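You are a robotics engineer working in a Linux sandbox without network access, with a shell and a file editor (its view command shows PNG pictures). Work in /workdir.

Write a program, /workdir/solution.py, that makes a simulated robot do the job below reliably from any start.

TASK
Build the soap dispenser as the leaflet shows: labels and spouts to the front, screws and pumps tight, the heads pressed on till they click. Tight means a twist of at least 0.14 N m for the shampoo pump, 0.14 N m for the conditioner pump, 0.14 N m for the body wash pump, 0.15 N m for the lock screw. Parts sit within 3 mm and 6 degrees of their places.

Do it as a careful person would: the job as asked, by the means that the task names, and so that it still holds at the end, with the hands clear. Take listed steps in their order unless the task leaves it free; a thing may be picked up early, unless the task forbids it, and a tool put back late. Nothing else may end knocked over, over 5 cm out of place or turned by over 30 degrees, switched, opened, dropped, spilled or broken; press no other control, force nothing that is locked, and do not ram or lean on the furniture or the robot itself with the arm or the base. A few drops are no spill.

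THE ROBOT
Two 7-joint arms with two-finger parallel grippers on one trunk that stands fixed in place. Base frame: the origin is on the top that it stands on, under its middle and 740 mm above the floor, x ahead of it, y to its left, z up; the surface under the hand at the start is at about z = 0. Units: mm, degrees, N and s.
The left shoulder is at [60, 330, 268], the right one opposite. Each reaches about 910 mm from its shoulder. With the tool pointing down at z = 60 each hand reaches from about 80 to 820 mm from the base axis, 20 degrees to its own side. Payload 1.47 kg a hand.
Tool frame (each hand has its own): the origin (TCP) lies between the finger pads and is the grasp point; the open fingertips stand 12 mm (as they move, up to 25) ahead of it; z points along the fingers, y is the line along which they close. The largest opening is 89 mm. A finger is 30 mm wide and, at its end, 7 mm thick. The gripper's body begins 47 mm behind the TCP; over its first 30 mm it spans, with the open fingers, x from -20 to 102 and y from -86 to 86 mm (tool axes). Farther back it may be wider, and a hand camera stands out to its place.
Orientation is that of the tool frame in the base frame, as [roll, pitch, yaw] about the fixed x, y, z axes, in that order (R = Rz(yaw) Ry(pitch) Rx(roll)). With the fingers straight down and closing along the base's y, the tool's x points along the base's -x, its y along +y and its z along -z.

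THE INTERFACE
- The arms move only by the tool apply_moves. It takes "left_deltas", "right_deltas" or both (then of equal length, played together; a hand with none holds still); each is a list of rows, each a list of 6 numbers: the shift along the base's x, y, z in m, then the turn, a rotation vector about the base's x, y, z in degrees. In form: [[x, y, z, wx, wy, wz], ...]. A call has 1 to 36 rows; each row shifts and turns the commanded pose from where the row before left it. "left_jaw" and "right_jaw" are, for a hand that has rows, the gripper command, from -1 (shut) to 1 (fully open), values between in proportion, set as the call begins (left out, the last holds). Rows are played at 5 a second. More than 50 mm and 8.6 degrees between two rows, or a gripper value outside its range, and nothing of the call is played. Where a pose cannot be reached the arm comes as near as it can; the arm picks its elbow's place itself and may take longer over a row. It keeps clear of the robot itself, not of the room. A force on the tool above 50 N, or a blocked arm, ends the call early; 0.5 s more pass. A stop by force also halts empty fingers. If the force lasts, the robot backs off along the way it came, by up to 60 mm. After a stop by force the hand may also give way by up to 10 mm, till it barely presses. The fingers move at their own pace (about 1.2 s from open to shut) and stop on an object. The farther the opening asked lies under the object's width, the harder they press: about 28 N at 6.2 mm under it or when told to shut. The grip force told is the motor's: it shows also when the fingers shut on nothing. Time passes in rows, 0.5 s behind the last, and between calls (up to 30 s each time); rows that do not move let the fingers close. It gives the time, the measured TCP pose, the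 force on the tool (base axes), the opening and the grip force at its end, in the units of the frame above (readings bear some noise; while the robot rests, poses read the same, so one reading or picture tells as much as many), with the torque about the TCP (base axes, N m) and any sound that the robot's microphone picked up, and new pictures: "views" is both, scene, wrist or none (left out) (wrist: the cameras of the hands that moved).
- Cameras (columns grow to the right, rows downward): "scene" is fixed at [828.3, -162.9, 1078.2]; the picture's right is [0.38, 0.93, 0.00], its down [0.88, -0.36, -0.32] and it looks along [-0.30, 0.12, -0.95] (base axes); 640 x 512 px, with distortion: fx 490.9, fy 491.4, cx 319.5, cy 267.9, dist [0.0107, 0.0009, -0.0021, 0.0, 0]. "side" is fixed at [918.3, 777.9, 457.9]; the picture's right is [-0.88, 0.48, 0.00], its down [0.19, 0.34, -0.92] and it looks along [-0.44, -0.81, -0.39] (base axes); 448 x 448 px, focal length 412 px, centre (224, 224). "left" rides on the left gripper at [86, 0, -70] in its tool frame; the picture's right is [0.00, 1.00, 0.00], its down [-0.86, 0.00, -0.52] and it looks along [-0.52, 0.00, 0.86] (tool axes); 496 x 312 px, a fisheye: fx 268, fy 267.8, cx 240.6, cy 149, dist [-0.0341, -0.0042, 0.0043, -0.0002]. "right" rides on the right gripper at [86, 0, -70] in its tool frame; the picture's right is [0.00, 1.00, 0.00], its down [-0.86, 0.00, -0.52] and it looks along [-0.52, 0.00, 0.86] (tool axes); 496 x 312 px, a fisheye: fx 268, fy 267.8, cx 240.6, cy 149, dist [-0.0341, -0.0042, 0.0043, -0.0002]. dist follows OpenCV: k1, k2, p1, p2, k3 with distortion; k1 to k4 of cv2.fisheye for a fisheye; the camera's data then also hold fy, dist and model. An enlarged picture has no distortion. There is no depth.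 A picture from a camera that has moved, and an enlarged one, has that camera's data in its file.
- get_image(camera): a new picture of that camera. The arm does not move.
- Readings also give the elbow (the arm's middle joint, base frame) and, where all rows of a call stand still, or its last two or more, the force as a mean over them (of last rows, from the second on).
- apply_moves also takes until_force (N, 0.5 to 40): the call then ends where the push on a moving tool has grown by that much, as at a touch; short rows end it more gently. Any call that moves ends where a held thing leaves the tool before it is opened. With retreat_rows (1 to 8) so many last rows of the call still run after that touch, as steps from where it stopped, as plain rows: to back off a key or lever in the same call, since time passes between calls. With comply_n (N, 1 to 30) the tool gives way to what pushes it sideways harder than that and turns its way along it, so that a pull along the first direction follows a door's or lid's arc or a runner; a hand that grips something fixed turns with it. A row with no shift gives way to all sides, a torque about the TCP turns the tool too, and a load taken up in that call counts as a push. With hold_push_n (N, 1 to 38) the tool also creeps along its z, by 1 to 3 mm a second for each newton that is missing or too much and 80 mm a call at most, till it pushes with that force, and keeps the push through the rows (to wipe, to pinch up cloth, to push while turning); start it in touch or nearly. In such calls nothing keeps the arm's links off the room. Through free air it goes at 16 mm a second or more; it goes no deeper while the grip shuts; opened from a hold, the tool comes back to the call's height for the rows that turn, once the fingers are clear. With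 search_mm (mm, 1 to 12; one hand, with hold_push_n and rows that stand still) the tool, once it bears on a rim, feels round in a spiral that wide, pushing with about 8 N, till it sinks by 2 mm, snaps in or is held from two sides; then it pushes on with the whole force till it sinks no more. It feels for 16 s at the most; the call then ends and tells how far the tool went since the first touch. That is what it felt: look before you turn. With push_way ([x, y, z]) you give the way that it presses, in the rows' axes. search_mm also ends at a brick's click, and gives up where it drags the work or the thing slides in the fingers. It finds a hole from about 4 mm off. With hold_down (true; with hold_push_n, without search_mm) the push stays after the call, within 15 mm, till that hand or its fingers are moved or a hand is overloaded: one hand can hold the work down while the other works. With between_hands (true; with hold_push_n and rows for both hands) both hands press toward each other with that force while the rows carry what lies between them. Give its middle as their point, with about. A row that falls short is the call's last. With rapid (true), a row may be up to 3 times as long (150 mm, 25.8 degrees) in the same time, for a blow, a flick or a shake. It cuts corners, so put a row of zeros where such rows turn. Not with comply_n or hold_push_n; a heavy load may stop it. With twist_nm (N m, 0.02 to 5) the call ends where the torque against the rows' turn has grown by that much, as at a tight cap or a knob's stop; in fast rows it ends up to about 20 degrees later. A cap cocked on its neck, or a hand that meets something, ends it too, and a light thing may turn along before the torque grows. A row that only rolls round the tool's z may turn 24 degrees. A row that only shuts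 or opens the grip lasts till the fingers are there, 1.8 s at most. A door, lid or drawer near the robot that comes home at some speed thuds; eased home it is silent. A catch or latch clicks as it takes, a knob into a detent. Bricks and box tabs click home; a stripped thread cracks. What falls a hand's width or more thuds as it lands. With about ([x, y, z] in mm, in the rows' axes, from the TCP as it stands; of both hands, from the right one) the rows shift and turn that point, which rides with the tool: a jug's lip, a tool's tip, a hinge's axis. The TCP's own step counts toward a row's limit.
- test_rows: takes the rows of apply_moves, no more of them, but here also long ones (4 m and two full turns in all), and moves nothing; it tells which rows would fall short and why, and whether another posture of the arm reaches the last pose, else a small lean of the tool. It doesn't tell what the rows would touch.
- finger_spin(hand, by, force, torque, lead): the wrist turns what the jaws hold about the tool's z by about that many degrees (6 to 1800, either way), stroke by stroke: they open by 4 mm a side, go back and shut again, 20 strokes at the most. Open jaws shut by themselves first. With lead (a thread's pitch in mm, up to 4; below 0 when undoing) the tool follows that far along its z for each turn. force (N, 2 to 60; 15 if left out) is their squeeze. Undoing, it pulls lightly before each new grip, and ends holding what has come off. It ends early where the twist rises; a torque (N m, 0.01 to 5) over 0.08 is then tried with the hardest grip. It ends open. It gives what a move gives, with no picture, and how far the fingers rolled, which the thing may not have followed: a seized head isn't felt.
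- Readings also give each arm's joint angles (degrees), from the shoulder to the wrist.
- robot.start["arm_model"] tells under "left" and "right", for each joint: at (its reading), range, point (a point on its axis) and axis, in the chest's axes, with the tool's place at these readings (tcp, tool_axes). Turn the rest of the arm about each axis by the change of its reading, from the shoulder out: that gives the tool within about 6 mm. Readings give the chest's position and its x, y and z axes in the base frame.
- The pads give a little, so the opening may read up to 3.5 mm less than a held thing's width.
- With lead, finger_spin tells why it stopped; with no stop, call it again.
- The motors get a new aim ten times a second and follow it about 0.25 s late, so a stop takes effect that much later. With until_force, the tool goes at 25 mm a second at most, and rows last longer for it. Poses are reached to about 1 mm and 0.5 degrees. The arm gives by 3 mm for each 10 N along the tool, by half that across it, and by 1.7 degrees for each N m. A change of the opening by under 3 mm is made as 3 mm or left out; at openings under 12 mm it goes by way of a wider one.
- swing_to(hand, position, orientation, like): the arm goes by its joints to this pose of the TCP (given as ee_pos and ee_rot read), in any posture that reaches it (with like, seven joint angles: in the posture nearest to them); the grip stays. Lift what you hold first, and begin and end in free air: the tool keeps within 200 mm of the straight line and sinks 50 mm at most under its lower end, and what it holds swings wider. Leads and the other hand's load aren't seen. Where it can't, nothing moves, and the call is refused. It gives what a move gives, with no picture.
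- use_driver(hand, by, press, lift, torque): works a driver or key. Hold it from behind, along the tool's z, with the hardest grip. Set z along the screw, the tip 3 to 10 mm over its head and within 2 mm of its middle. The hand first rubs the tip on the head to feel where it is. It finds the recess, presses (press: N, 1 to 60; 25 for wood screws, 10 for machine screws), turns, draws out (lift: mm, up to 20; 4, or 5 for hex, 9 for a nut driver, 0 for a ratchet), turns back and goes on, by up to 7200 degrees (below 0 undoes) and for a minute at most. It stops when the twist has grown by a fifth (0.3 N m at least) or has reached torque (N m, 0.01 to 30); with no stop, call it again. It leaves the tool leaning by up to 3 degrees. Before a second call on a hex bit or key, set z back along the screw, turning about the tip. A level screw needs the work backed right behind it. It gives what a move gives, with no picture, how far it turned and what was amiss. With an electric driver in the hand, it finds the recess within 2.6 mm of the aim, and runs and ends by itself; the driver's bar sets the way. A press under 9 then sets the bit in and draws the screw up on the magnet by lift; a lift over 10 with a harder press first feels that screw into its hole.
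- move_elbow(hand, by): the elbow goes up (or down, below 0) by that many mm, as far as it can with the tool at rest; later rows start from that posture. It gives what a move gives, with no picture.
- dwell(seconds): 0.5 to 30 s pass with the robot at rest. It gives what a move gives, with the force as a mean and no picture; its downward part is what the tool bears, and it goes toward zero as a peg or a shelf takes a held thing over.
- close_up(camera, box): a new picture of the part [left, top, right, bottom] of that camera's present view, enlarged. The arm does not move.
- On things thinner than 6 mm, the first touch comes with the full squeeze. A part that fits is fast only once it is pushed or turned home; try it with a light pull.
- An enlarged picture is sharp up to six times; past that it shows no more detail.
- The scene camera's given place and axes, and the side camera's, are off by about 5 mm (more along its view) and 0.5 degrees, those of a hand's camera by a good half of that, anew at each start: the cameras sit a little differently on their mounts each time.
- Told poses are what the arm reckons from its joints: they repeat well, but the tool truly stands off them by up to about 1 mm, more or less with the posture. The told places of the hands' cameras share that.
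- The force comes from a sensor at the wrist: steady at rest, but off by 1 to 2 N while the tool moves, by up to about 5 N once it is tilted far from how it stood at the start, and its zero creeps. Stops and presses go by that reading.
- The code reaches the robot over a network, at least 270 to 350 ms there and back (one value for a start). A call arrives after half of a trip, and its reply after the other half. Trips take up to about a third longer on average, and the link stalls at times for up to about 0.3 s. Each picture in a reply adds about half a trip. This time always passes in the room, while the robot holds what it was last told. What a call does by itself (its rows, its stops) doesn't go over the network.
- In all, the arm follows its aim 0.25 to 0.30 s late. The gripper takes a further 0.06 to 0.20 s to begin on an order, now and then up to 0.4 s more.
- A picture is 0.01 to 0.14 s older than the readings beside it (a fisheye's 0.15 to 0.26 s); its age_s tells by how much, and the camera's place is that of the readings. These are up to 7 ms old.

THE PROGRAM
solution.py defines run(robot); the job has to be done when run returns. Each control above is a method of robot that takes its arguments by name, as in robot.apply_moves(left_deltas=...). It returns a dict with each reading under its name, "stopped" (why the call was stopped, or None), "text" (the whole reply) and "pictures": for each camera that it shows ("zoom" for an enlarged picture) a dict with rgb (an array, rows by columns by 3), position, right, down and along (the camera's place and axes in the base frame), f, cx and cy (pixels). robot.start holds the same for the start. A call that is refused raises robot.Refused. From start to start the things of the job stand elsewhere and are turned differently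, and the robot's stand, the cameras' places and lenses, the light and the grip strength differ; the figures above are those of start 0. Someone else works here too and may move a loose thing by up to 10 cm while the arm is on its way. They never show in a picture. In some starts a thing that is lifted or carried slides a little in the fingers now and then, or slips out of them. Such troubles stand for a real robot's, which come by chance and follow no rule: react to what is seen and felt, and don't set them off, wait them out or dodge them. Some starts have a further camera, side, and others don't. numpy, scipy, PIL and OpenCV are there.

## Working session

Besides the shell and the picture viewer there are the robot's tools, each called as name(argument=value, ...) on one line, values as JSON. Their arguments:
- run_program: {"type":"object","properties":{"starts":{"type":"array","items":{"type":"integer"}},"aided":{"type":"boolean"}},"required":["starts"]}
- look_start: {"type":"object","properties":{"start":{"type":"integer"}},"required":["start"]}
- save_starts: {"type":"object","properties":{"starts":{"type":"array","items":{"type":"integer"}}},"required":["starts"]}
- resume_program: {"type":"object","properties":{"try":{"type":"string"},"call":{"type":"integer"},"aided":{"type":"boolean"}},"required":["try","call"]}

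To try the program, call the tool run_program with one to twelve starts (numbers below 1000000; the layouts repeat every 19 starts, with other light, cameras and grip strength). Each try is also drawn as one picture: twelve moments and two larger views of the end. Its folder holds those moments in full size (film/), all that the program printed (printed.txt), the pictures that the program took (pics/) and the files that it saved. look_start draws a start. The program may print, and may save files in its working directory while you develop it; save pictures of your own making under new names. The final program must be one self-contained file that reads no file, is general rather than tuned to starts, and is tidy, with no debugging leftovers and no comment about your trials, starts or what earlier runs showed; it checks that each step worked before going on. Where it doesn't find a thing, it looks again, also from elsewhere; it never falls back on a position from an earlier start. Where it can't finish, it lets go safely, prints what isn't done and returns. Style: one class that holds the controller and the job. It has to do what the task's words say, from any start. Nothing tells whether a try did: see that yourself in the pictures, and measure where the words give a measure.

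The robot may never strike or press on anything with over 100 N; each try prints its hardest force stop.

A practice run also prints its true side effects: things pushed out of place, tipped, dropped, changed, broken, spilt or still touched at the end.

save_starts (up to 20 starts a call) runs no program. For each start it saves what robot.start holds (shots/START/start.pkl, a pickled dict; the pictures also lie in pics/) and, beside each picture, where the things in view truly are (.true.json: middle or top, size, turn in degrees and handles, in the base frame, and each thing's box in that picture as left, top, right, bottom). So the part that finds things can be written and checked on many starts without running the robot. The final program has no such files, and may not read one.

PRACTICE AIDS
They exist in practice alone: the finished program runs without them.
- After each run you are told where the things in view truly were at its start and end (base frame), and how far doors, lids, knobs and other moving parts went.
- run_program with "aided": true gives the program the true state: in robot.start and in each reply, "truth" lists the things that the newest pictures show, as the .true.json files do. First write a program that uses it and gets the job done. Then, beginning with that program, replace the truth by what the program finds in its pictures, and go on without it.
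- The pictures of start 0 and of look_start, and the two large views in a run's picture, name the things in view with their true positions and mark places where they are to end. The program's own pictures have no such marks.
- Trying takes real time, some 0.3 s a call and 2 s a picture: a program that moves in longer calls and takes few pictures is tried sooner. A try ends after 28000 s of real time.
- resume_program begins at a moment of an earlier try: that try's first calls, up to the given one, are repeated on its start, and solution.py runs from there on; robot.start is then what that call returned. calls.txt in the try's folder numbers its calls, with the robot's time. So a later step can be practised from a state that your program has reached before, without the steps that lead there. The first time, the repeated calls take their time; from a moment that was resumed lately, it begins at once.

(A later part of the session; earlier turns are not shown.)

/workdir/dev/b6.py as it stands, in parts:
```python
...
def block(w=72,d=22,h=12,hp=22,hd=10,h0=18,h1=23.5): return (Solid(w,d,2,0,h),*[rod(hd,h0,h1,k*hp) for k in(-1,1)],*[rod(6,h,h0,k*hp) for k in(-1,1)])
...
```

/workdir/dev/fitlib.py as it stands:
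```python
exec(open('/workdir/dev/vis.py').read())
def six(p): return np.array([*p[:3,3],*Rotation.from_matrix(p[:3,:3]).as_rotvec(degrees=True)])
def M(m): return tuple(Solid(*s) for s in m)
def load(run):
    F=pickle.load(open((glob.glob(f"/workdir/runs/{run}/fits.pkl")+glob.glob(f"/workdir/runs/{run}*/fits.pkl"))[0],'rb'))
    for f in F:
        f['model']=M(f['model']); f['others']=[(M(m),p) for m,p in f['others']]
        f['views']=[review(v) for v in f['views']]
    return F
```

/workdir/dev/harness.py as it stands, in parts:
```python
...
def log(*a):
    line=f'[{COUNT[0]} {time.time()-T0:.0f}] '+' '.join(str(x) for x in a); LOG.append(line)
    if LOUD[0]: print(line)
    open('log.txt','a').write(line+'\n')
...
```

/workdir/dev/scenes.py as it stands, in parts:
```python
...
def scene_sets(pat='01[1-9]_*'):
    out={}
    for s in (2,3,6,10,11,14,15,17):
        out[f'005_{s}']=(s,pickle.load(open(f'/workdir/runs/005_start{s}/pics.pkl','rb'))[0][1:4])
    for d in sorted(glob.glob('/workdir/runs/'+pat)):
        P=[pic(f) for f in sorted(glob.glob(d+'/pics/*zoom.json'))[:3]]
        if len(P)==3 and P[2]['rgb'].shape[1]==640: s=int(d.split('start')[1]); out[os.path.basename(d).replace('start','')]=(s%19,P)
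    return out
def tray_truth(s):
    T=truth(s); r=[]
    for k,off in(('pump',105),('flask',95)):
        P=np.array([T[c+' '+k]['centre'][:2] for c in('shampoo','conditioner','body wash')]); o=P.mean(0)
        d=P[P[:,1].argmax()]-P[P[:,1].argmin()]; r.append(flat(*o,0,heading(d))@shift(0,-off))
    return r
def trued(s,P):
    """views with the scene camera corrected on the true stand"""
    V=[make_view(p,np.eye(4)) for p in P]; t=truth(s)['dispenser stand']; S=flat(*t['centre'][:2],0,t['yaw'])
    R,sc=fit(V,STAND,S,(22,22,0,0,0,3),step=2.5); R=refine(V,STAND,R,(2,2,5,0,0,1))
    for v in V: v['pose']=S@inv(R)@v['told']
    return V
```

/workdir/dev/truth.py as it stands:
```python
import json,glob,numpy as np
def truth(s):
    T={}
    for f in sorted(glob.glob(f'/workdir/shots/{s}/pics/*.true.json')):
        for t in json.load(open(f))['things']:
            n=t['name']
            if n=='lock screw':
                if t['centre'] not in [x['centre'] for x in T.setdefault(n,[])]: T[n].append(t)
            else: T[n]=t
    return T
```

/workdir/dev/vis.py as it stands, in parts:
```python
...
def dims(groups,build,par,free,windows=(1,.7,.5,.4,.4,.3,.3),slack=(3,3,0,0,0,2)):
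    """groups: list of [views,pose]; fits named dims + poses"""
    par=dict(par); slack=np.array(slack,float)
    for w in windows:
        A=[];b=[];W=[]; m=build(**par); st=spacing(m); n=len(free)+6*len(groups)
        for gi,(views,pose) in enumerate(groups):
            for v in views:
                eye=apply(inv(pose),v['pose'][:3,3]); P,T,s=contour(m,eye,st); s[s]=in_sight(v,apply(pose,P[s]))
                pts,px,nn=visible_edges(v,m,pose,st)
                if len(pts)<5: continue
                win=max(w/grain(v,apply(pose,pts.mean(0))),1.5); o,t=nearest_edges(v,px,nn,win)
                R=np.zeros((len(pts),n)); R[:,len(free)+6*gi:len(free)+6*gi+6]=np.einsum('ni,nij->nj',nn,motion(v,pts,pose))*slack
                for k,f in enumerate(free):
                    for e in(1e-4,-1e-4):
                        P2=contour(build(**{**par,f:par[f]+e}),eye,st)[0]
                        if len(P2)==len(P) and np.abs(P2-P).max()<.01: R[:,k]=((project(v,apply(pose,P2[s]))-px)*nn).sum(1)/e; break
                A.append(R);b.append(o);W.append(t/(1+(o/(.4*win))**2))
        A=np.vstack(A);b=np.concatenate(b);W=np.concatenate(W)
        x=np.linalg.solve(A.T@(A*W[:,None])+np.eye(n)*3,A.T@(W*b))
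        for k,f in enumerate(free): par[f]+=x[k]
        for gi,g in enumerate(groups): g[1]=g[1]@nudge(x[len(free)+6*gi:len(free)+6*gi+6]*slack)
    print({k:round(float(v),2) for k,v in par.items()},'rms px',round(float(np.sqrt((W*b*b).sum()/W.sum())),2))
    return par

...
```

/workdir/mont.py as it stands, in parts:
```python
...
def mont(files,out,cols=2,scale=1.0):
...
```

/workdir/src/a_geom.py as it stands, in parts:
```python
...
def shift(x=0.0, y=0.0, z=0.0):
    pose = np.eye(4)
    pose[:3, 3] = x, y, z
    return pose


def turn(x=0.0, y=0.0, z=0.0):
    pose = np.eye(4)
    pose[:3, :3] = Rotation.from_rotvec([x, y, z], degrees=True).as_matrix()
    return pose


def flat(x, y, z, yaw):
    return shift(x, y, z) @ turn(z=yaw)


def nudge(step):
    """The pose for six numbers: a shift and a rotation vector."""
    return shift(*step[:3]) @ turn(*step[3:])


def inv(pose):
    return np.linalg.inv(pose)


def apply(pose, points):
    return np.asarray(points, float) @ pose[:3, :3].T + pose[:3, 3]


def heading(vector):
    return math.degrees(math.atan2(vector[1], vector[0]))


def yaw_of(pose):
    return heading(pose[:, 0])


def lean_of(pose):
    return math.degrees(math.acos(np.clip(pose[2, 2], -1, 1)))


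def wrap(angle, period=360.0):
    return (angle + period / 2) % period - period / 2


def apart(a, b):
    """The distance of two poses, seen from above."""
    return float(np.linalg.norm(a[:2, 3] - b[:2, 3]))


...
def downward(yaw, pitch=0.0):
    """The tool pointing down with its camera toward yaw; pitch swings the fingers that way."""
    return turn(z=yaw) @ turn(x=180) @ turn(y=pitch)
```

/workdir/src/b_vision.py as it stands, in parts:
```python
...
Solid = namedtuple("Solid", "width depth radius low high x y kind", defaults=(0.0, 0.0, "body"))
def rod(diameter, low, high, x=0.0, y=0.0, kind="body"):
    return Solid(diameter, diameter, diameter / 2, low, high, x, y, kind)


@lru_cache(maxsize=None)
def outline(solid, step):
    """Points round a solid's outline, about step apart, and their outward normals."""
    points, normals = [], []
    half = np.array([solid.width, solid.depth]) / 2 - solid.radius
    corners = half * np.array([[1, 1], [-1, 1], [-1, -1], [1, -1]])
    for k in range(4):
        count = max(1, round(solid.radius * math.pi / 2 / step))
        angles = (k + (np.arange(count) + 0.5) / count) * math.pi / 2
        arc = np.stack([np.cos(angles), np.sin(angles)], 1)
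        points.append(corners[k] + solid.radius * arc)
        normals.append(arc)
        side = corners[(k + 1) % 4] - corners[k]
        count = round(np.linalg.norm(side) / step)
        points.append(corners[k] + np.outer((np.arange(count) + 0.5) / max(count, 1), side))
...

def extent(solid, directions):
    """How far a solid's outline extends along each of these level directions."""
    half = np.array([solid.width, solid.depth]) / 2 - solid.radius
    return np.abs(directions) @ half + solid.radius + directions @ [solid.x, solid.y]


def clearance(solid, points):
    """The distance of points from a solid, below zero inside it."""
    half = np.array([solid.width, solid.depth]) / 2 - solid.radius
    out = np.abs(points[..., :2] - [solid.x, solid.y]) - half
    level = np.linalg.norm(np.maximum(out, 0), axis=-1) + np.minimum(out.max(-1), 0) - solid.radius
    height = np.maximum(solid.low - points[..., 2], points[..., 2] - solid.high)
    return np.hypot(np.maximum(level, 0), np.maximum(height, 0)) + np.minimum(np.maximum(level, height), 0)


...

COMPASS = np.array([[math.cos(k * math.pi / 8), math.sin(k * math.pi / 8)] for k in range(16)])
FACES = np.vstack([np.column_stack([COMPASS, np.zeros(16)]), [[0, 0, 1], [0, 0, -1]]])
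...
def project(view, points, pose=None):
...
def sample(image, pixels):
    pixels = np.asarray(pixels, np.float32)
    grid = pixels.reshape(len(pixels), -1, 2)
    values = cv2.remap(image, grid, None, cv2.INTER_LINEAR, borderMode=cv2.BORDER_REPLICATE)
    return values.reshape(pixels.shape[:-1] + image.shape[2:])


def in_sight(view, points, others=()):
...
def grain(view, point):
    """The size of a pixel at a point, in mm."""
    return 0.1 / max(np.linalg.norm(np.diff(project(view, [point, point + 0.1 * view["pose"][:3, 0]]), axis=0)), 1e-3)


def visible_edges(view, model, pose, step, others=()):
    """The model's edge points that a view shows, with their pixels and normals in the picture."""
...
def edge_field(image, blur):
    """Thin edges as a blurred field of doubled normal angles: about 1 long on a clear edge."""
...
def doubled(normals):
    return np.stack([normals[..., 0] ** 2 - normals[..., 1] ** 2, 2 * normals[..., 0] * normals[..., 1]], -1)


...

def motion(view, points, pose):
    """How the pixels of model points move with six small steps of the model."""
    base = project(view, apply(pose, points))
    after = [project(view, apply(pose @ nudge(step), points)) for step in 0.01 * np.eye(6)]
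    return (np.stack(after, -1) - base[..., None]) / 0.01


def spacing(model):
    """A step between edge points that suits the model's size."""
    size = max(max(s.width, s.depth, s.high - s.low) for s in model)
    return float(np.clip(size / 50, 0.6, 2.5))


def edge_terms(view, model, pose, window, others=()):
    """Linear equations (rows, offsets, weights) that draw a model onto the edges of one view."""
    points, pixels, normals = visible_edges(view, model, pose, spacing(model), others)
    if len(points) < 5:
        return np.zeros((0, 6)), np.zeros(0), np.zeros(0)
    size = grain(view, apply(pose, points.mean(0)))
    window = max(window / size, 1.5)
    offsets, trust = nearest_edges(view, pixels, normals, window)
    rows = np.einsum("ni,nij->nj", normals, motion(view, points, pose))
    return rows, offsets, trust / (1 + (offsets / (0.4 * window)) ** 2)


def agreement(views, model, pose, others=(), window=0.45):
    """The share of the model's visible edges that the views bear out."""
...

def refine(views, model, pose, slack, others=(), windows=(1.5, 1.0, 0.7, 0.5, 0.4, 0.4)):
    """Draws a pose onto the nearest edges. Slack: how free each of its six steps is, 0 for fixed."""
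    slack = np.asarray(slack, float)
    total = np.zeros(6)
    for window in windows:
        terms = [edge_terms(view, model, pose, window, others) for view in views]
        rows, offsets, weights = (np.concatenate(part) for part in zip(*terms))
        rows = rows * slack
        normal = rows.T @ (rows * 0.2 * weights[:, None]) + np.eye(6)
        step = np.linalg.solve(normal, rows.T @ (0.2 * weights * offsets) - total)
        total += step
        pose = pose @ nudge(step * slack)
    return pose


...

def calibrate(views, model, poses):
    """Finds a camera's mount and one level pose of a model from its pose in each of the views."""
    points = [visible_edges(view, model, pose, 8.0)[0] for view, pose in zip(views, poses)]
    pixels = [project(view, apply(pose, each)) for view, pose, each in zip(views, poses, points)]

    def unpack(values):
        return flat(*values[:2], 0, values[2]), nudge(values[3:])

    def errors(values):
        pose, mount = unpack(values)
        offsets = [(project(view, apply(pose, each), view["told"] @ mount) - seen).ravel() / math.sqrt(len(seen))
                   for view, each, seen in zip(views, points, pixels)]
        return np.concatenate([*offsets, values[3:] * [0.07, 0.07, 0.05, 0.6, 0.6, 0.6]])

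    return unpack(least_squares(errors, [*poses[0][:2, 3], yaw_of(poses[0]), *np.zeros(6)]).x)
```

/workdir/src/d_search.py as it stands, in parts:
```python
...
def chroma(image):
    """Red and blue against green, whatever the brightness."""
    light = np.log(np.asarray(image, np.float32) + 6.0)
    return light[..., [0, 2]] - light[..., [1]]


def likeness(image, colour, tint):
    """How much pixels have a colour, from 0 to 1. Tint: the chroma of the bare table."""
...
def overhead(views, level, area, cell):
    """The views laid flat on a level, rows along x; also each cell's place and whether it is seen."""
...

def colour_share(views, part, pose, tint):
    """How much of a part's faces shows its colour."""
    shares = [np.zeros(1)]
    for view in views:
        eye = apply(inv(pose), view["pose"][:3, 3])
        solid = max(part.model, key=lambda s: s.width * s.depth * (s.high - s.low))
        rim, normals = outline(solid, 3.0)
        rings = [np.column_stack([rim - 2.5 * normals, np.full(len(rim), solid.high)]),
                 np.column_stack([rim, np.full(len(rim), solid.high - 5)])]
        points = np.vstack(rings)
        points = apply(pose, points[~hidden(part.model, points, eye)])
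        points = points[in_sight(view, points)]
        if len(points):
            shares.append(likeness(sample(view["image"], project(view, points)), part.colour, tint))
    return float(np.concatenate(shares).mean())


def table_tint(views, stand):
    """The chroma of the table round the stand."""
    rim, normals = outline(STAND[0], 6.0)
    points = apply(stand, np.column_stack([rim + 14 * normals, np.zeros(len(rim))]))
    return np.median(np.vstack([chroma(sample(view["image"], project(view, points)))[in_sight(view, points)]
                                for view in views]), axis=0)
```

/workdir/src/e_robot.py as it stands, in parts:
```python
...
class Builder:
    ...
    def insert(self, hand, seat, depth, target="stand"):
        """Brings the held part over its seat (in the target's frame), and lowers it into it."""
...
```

View /tmp/a.png

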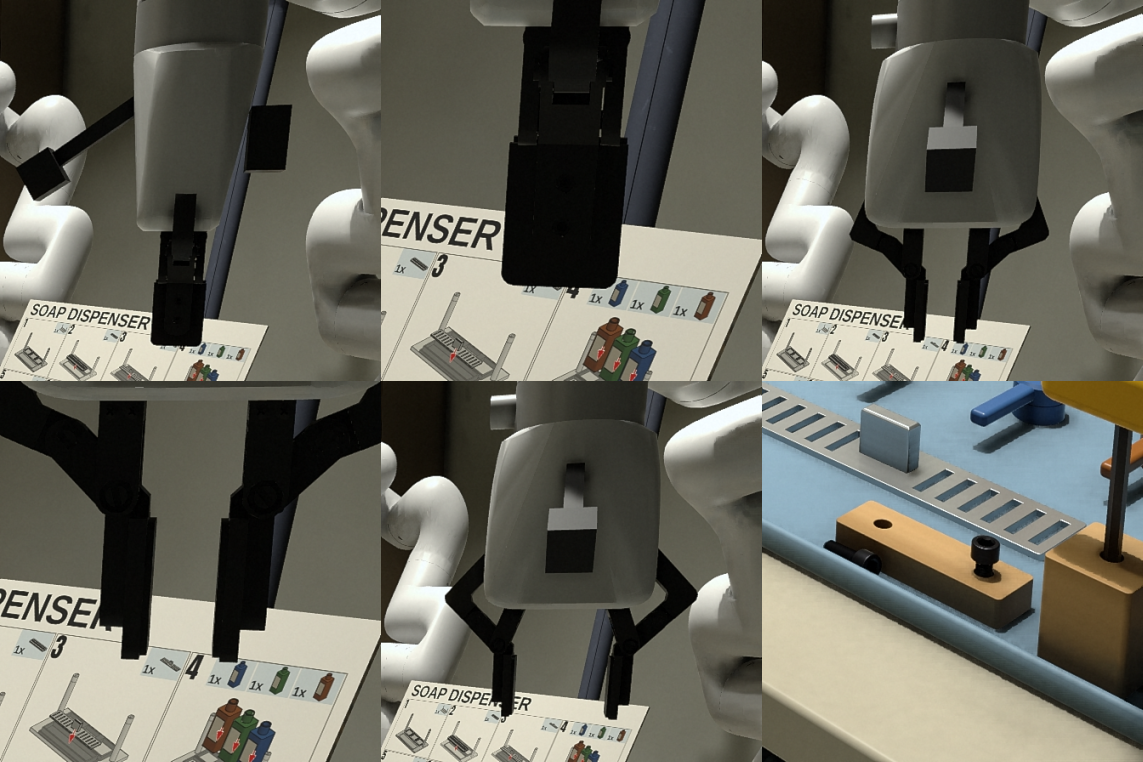

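```bash
cd /workdir
cp -r src old_src; python3 - <<'E'
import re
s=open('src/b_vision.py').read()
# surface with end faces, relief instead of room
a=s.index('@lru_cache(maxsize=None)\ndef surface'); b=s.index('def extent')
s=s[:a]+'''@lru_cache(maxsize=None)
def surface(model):
    """Points all over a model."""
    points = []
    for solid in model:
        if solid.kind == "body":
            rim, middle = outline(solid, 4.0)[0], np.array([solid.x, solid.y])
            rings = [(rim, z) for z in np.linspace(solid.low, solid.high, math.ceil((solid.high - solid.low) / 12) + 1)]
            rings += [(middle + share * (rim[::2] - middle), z) for share in (0.3, 0.65) for z in (solid.low, solid.high)]
            points += [np.column_stack([ring, np.full(len(ring), z)]) for ring, z in rings]
    return np.vstack(points)


'''+s[b:]
a=s.index('def clearance'); b=s.index('COMPASS = ')
s=s[:a]+'''def widened(solid, by):
    return solid._replace(width=solid.width + 2 * by, depth=solid.depth + 2 * by, radius=max(solid.radius + by, 0.1))


def grown(model, by):
    return tuple(widened(solid, by)._replace(low=solid.low - by, high=solid.high + by) for solid in model)


MAP = (1800, 3200)  # cells of half a mm, from the base forward and to both sides


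def cells(points):
    return np.round(2 * points[:, :2] + [0, MAP[1] / 2]).astype(np.int32)


def relief(things, margin):
    """A map of how high the things (models and poses) reach, each widened by a margin."""
    blocks = []
    for model, pose in things:
        for solid in model:
            solid = widened(solid, margin if solid.kind == "body" else -margin)
            if solid.kind != "mark" and min(solid.width, solid.depth) > 1:
                rim = outline(solid, 2.0)[0]
                points = apply(pose, np.vstack([np.insert(rim, 2, z, 1) for z in (solid.low, solid.high)]))
                low, high = points[:, 2].min(), points[:, 2].max()
                blocks.append((high, high if solid.kind == "body" else low, cv2.convexHull(cells(points)[:, ::-1])))
    heights = np.zeros(MAP, np.float32)
    for _, level, hull in sorted(blocks, key=lambda block: block[0]):
        cv2.fillConvexPoly(heights, hull, level)
    return heights


def ground(heights, points):
    """The heights of a relief under points."""
    return heights[tuple(np.clip(cells(points), 0, np.array(MAP) - 1).T)]


def headroom(heights, points):
    return points[:, 2] - ground(heights, points)


'''+s[b:]
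# steps about a pivot
s=s.replace('''def motion(view, points, pose):
    """How the pixels of model points move with six small steps of the model."""
    base = project(view, apply(pose, points))
    after = [project(view, apply(pose @ nudge(step), points)) for step in 0.01 * np.eye(6)]''','''def stepped(pose, pivot, step):
    """A pose after a step (a shift and a rotation vector) in the pivot's frame."""
    return pivot @ nudge(step) @ inv(pivot) @ pose


def motion(view, points, pose, pivot):
    """How the pixels of model points move with six small steps of the model."""
    base = project(view, apply(pose, points))
    after = [project(view, apply(stepped(pose, pivot, step), points)) for step in 0.01 * np.eye(6)]''')
s=s.replace('def edge_terms(view, model, pose, window, others=()):','def edge_terms(view, model, pose, pivot, window, others):')
s=s.replace('normals, motion(view, points, pose))','normals, motion(view, points, pose, pivot))')
a=s.index('def refine'); b=s.index('def calibrate')
s=s[:a]+'''def refine(views, model, pose, pivot, slack, others=(), windows=(1.5, 1.0, 0.7, 0.5, 0.4, 0.4)):
    """Draws a pose onto the nearest edges. Slack: how free each of its six steps is, 0 for fixed."""
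    slack = np.asarray(slack, float)
    total = np.zeros(6)
    for window in windows:
        terms = [edge_terms(view, model, pose, pivot, window, others) for view in views]
        rows, offsets, weights = (np.concatenate(part) for part in zip(*terms))
        rows = rows * slack
        normal = rows.T @ (rows * 0.2 * weights[:, None]) + np.eye(6)
        step = np.linalg.solve(normal, rows.T @ (0.2 * weights * offsets) - total)
        total += step
        pose = stepped(pose, pivot, step * slack)
    return pose


def scan(views, model, pose, pivot, spans, step, others):
    """Tries a lattice of small steps (spans: six half widths) from a pose; gives the best three."""
    lever = np.abs(apply(inv(pivot) @ pose, surface(model))).max()
    pitches = np.array([step] * 3 + [math.degrees(1.5 * step / lever)] * 3)
    axes = [pitch * np.arange(-count, count + 1) for pitch, count in zip(pitches, np.floor(spans / pitches + 0.3))]
    lattice = np.stack(np.meshgrid(*axes, indexing="ij"), -1).reshape(-1, 6).astype(np.float32)
    scores = np.zeros(len(lattice))
    for view in views:
        points, pixels, normals = visible_edges(view, model, pose, spacing(model), others)
        if len(points) < 5:
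            continue
        every = slice(None, None, 1 + len(points) // 250)
        blur = round(max(0.6 * step / grain(view, apply(pose, points.mean(0))), 1.0), 1)
        if blur not in view["fields"]:
            view["fields"][blur] = edge_field(view["image"], blur)
        moves = motion(view, points[every], pose, pivot).astype(np.float32)
        for first in range(0, len(lattice), 4000):
            tried = pixels[every] + np.tensordot(lattice[first:first + 4000], moves, (1, 2))
            values = sample(view["fields"][blur], tried) * doubled(normals[every])
            scores[first:first + 4000] += np.maximum(values.sum(2), 0).sum(1) * every.step
    poses = []
    while len(poses) < 3 and scores.max() >= 0:
        best = lattice[np.argmax(scores)]
        poses.append(stepped(pose, pivot, best))
        scores[(np.abs(lattice - best) <= 2.5 * pitches).all(1)] = -1
    return poses


def fit(views, model, pose, spans, others=(), step=1.0, pivot=None):
    """The pose near this one that suits the views best, and their agreement with it.

    The spans bound the six steps, which are taken about the pivot or else in a level frame.
    """
    pivot = flat(*pose[:3, 3], yaw_of(pose)) if pivot is None else pivot
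    poses = [refine(views, model, start, pivot, spans, others, (1.2 * step, 0.8 * step, 0.6, 0.4, 0.4))
             for start in scan(views, model, pose, pivot, spans, step, others)]
    return best_of((each, agreement(views, model, each, others)) for each in poses)


def best_of(fits):
    return max(fits, key=lambda each: each[1])


'''+s[b:]
open('src/b_vision.py','w').write(s)
E
cat > src/c_parts.py <<'E'


# ---------------------------------------------------------------- the parts

TRAY_FLOOR = 4.0
PLATE, POST_TOP, PAN_FLOOR, NECK_TOP, STEM_TOP = 10.0, 115.0, 4.0, 126.0, 139.0
POCKET_Y, POCKET_PITCH, POST_X, PAN_Y = 20.0, 62.0, 104.0, -34.0
COLOURS = ("orange", "green", "blue")  # from left to right, as on the leaflet
CHROMAS = {"orange": (0.39, -0.48), "green": (-0.37, -0.31), "blue": (-0.40, 0.45), "yellow": (0.22, -1.07)}

# Models stand on z = 0 with their front toward -y; a head's spout points along x.
STAND = (Solid(229.3, 118.9, 1, 0, PLATE, 0, 0.5),
         Solid(179.9, 53.8, 1.5, PLATE, 19.8, 0, POCKET_Y),
         *(Solid(47.3, 47.3, 0.1, PLATE, 19.9, k * POCKET_PITCH, POCKET_Y, "hole") for k in (-1, 0, 1)),
         Solid(177.3, 47.2, 1.5, PLATE, 13, 0, PAN_Y), Solid(171.1, 41.1, 0.1, PLATE, 13, 0, PAN_Y, "hole"),
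         *(rod(13.9, PLATE, POST_TOP, k * POST_X, POCKET_Y) for k in (-1, 1)),
         *(rod(6, POST_TOP, POST_TOP, k * POST_X, POCKET_Y, "mark") for k in (-1, 1)))
PAN = (Solid(169.8, 39.8, 2, 0, 14), Solid(164.2, 34.3, 0.1, PAN_FLOOR, 14, 0, 0, "hole"))
GRID = (Solid(161.8, 32, 1.5, 0, 3), Solid(24, 7.7, 1.5, 3, 23),
        *(Solid(4.5, 21.9, 0.1, 3, 3, side * (21.9 + 10.5 * k), 0, "mark") for side in (-1, 1) for k in range(6)))
FLASK = (Solid(45.8, 45.8, 4.9, 0.7, 104.7), rod(24.8, 104.7, NECK_TOP), rod(17.4, NECK_TOP, NECK_TOP, kind="mark"))
YOKE = (Solid(227.4, 39.7, 8.2, 0, 6), *(rod(27, 0, 6, k * POCKET_PITCH, 0, "hole") for k in (-1, 0, 1)),
        *(rod(7.3, 0, 6, k * POST_X, 0, "hole") for k in (-1, 1)))
SCREW = (rod(5.9, 0.3, 18), rod(9.8, 18, 23.5))
PUMP = (rod(4.2, 0, 82), rod(13, 92, 105), rod(32.8, 105.4, 121.2), rod(30, 123, 123, kind="mark"),
        rod(7.3, 123, 137.5), rod(5, STEM_TOP, STEM_TOP, kind="mark"))
HEAD = (rod(22, 0, 16), rod(19, 17.8, 17.8, kind="mark"), Solid(36, 7.9, 1.5, 12.5, 16, 28, 0))
KEY = (rod(5.6, 0, 94), Solid(55.5, 17.5, 4, 94.3, 110.3))
RIM = (Solid(280, 270, 10, 0, 11.5), Solid(270, 260, 5, TRAY_FLOOR, 11.5, 0, 0, "hole"))
FLASK_TRAY = (*RIM, *(Solid(8, 48, 0.5, TRAY_FLOOR, 14, k * 85, -15) for k in (-1, 1)))
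PUMP_TRAY = (*RIM, Solid(171, 38, 1, 111, 116, 0, 105), *(Solid(9, 38, 1, TRAY_FLOOR, 111, k * 81, 105) for k in (-1, 1)),
             Solid(71.8, 22, 2, TRAY_FLOOR, 16, 20, -108), *(rod(6.6, 16, 16, x, -108, "mark") for x in (-2, 42)),
             Solid(31.7, 31.7, 2, TRAY_FLOOR, 44, 90, -108))

LABEL = np.array([[x, -23.0, z] for x in range(-14, 15, 4) for z in range(34, 70, 4)])  # points on a flask's label
LYING = shift(-11.9, 0, 2.4) @ turn(y=82)  # a screw on its side, its middle over the origin and its head toward x

# Floor: the height at which a part waits. Level: the height of the outline that a search looks
# for. Period: the turn that leaves that outline the same.
Part = namedtuple("Part", "model floor level period colour", defaults=(None,))
PARTS = {"stand": Part(STAND, 0, 14, 360),
         "pump tray": Part(PUMP_TRAY, 0, 11.5, 360), "flask tray": Part(FLASK_TRAY, 0, 11.5, 360),
         "yoke": Part(YOKE, 14, 6, 180), "grid": Part(GRID, TRAY_FLOOR, 3, 180), "pan": Part(PAN, TRAY_FLOOR, 14, 180),
         "key": Part(KEY, TRAY_FLOOR, 110, 180, "yellow"),
         **{f"{colour} flask": Part(FLASK, TRAY_FLOOR, 104, 90, colour) for colour in COLOURS},
         **{f"{colour} pump": Part(PUMP, 11, 122, 0, colour) for colour in COLOURS},
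         **{f"{colour} head": Part(HEAD, TRAY_FLOOR, 17, 360, colour) for colour in COLOURS}}
TRAYS = ("pump tray", "flask tray")
FIXTURES = ("stand", *TRAYS)
SCREWS = ("first screw", "second screw")
TABLE = ((250, 760), (-600, 600))

# The fingers close on this width, with the middle of their ends at this point, turned by one of
# the yaws and leaning by up to pitch. Period: the turn that does not matter to the part's seat.
# Depth: how far the part goes into its seat.
Handling = namedtuple("Handling", "width point yaws pitch period depth")
HANDLING = {"pan": Handling(2.8, (0, -18.6, 11.5), (0, 180), 10, 180, 3.5),
            "grid": Handling(8, (0, 0, 16.5), (0, 180), 10, 180, 10),
            "flask": Handling(46, (0, 0, 69), (0, 180), 12, 360, 10),
            "yoke": Handling(40, (0, 0, 6.2), (0, 180), 0, 180, 21),
            "screw": Handling(9.8, (0, 0, 24.5), (0,), 24, 30, 11.5),
            "key": Handling(17.5, (0, 0, 100), (0, 180), 24, 180, 40),
            "pump": Handling(33, (0, 0, 115), (0,), 12, 30, 109),
            "head": Handling(22, (0, 0, 8.5), (0, -15, 15, 180, 165, 195), 10, 360, 10)}


def kind_of(name):
    return name.split()[-1]


def model_of(name):
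    return SCREW if name in SCREWS else PARTS[name].model


def turned(pose, period):
    """A pose at all the turns about its upright axis that are a period apart."""
    return [pose @ turn(z=spin) for spin in range(0, 360, period if lean_of(pose) < 45 else 360)]


# ---------------------------------------------------------------- the arms

SIDES = {"left": 1, "right": -1}
CAMERA = shift(86.2, 0, -70.35) @ turn(y=-31.15) @ turn(z=90)  # a hand camera in the tool's frame
LONGEST = 640.0  # from a shoulder to its wrist
CORNER = 10.5    # from the middle of a finger's end to the centre of a rounded corner

Hold = namedtuple("Hold", "pose width cost")  # the tool in a part's frame


def fingertip(gap):
    """How far the fingertips stand ahead of the TCP at an opening."""
    return math.sqrt(55 ** 2 - ((gap - 17) / 2) ** 2) - 29.5


@lru_cache(maxsize=None)
def gripper(gap):
    """The hand in the tool's frame: fingers, links, body, the box on its back and, last, the camera."""
    tip = fingertip(gap)
    fingers = (Solid(width, depth, 0.1, tip - back, tip - front, 0, side * (gap + depth) / 2) for side in (-1, 1)
               for width, depth, front, back in ((24, 7, 0, 3), (31, 7, 3, 9), (31, 13.5, 9, 45),
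                                                 (26, 30, 45, 58), (18, 46, 58, 85)))
    return (*fingers, Solid(52, 104, 12, -80, -47), Solid(76, 104, 12, -150, -80), Solid(24, 40, 0.1, -118, -80, -45),
            Solid(50, 12, 0.1, -130, -88, 60), Solid(34, 28, 0.1, -98, -66, 95))


def opening_for(width):
    return max(round(width + 10), 14)


def grasp(point, yaw, pitch, width, offset=0.0):
    """The tool's pose with the fingers' ends, or a place this offset from their middle, at a point."""
    return shift(*point) @ downward(yaw, pitch) @ shift(-offset, 0, 5 - fingertip(width))


@lru_cache(maxsize=None)
def holds(kind):
    """The ways to hold a kind of part."""
    width, point, yaws, steepest = HANDLING[kind][:4]
    pitches = np.linspace(-steepest, steepest, 2 * math.ceil(steepest / 12) + 1)
    result = [Hold(grasp(point, yaw, pitch, width, offset), width, abs(wrap(yaw, 180)) / 30 + abs(offset) / 30)
              for yaw in yaws for pitch in pitches for offset in ((0, -7, 7) if kind == "head" else (0,))]
    if kind == "screw":
        head = (8.7, 0, 5.6)
        lying = [(head, 180, pitch, width, -CORNER, 0) for pitch in (45, 52)]
        for offset in (0, -CORNER, CORNER):
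            lying += [(head, yaw, 0, width, offset, 0) for yaw in (0, 180)]
            lying += [((0, 0, 5.6), yaw, 0, 24, offset, 1) for yaw in (-90, 90)]
        lying += [((8.9, 0, 12.7), yaw, 20 * way, 5.7, -CORNER * way, 4) for yaw in (-90, 90) for way in (-1, 1)]
        result += [Hold(inv(LYING) @ grasp(*grip), grip[3], cost) for *grip, cost in lying]
    return result


def shoulder(hand):
    return np.array([60.0, 330.0 * SIDES[hand], 268.0])


def wrist(hand, pose):
    """Three points along the wrist behind the tool; the last is where the forearm ends."""
    points = apply(pose, [[0, 0, -190], [0, 0, -275], [0, 0, -247]])
    arm = points[2] - shoulder(hand)
    across = arm - (arm @ pose[:3, 2]) * pose[:3, 2]
    points[2] -= 76 * across / np.linalg.norm(across)
    return points


def bearing(hand, pose):
    return heading(pose[:3, 3] - shoulder(hand))


def tool_yaw(pose):
    return heading(pose[:, 1]) + 90


def wrist_turn(hand, pose):
    """How far the tool is turned from the middle of the wrist's range."""
    return wrap(tool_yaw(pose) - bearing(hand, pose))


def strain(hand, pose, gap, rise, reliefs):
    """How awkward it is to come down on a pose from this rise; infinite if the arm cannot.

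    The reliefs hold the things round about with a tight, a wide and a broad margin.
    """
    lean, wound = 180 - lean_of(pose), abs(wrist_turn(hand, pose))
    if lean > 55 or wound > 160 - 0.8 * lean:
        return np.inf
    joints = wrist(hand, pose)
    stretch = max(np.linalg.norm(joints[2] + [0, 0, up] - shoulder(hand)) for up in (0, rise))
    if stretch > LONGEST or headroom(reliefs[2], joints).min() < 55:
        return np.inf
    local = surface(gripper(gap))
    points = apply(pose, local)
    tight, wide = headroom(reliefs[0], points), headroom(reliefs[1], points)
    if tight.min() < 0.2 or wide[local[:, 2] < -30].min() < 4:
        return np.inf
    return (wound / 115) ** 4 + (lean / 25) ** 2 + (max(stretch - 580, 0) / 50) ** 2 + 0.02 * (wide < 0).sum()
E
python3 - <<'E'
s=open('/workdir/src/d_search.py').read()
s=s.replace('def colour_share(views, part, pose, tint):','''def dark_spots(views, area, others):
    """The places of small dark things on the table, the darkest first."""
    image, places, seen = overhead(views, 17, area, 1.0)
    light = np.log(image.mean(2) + 10)
    dark = (cv2.GaussianBlur(light, (0, 0), 8) - cv2.GaussianBlur(light, (0, 0), 2.5)) * seen
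    peaks = (dark == cv2.dilate(dark, np.ones((15, 15)))) & (dark > 0.2)
    spots = places[peaks][np.argsort(-dark[peaks])]
    return spots[np.any([in_sight(view, spots, others) for view in views], 0)]


def blackness(views, pose, others):
    """How much of a screw at this pose shows darker than what lies round it."""
    axis = apply(pose, [[0, 0, z] for z in range(2, 24, 2)])
    shares = [np.zeros(1)]
    for view in views:
        points = axis[in_sight(view, axis, others)]
        if len(points):
            shares.append(sample(view["image"], project(view, points)).mean(1) < 0.5 * np.median(view["image"]))
    return float(np.concatenate(shares).mean())


def colour_share(views, part, pose, tint):''')
open('/workdir/src/d_search.py','w').write(s)
E
sed -i 's/motion(v,pts,pose))/motion(v,pts,pose,pose))/' dev/vis.py; sed -i 's/refine(V,STAND,R,(2/refine(V,STAND,R,R,(2/' dev/scenes.py
python3 - <<'E'
exec(open('/workdir/dev/scenes.py').read())
D=scene_sets(); s,P=D['012_27']; V=trued(s,P); T=truth(s); t=T['shampoo flask']; p=flat(*t['centre'][:2],4,t['yaw'])
p,sc=fit(V,FLASK,p,(4,4,0,0,0,3)); print(sc)
for z in range(10,100,5): print(z,likeness(sample(V[0]['image'],project(V[0],apply(p,[[x,-23,z] for x in range(-22,23,4)]))),'orange',(0.02,-.15)).round(1))
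print(len(surface(gripper(20))))
E
```

```text
0.7711698550547185
10 [0. 0. 0. 0. 0. 0. 0. 0. 0. 0. 0. 0.]
15 [0. 0. 0. 0. 0. 0. 0. 0. 0. 0. 0. 0.]
20 [0. 0. 0. 0. 0. 0. 0. 0. 0. 0. 0. 0.]
25 [0. 0. 0. 0. 0. 0. 0. 0. 0. 0. 0. 0.]
30 [0. 0. 0. 0. 0. 0. 0. 0. 0. 0. 0. 0.]
35 [0. 0. 0. 0. 0. 0. 0. 0. 0. 0. 0. 0.]
40 [0. 0. 0. 0. 0. 0. 0. 0. 0. 0. 0. 0.]
45 [0. 0. 0. 0. 0. 0. 0. 0. 0. 0. 0. 0.]
50 [0. 0. 0. 0. 0. 0. 0. 0. 0. 0. 0. 0.]
55 [0. 0. 0. 0. 0. 0. 0. 0. 0. 0. 0. 0.]
60 [0. 0. 0. 0. 0. 0. 0. 0. 0. 0. 0. 0.]
65 [0. 0. 0. 0. 0. 0. 0. 0. 0. 0. 0. 0.]
70 [0. 0. 0. 0. 0. 0. 0. 0. 0. 0. 0. 0.]
75 [0. 0. 0. 0. 0. 0. 0. 0. 0. 0. 0. 0.]
80 [0. 0. 0. 0. 0. 0. 0. 0. 0. 0. 0. 0.]
85 [0. 0. 0. 0. 0. 0. 0. 0. 0. 0. 0. 0.]
90 [0. 0. 0. 0. 0. 0. 0. 0. 0. 0. 0. 0.]
95 [0. 0. 0. 0. 0. 0. 0. 0. 0. 0. 0. 0.]
3284
```

```bash
cd /workdir; python3 - <<'E'
exec(open('/workdir/dev/scenes.py').read())
D=scene_sets(); s,P=D['012_27']; V=trued(s,P); T=truth(s); 
t=T['dispenser stand']; tint=table_tint(V,flat(*t['centre'][:2],0,t['yaw'])); print(tint)
ims=[]
for n in ('shampoo','conditioner','body wash'):
    t=T[n+' flask']; p=flat(*t['centre'][:2],4,t['yaw']); p,sc=fit(V,FLASK,p,(4,4,0,0,0,3))
    g=np.array([[[x,-23,z] for x in np.arange(-30,30,.25)] for z in np.arange(110,-5,-.25)])
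    ims.append(sample(V[0]['image'],project(V[0],apply(p,g)))[...,::-1].astype(np.uint8))
    print([ (chroma(sample(V[0]['image'],project(V[0],apply(p,[[0,-23,z]]))))-tint).round(2).tolist() for z in (10,50,95)])
mont(ims,'/tmp/a.png',3,1)
E
```

```text
[ 0.05 -0.14]
[[[0.05000000074505806, 0.11999999731779099]], [[-0.029999999329447746, 0.019999999552965164]], [[0.2199999988079071, -0.05000000074505806]]]
[[[-0.3799999952316284, 0.07000000029802322]], [[-0.05000000074505806, 0.019999999552965164]], [[-0.3799999952316284, -0.10999999940395355]]]
[[[-0.3499999940395355, 0.3400000035762787]], [[-0.05000000074505806, 0.03999999910593033]], [[-0.3799999952316284, 0.38999998569488525]]]
```

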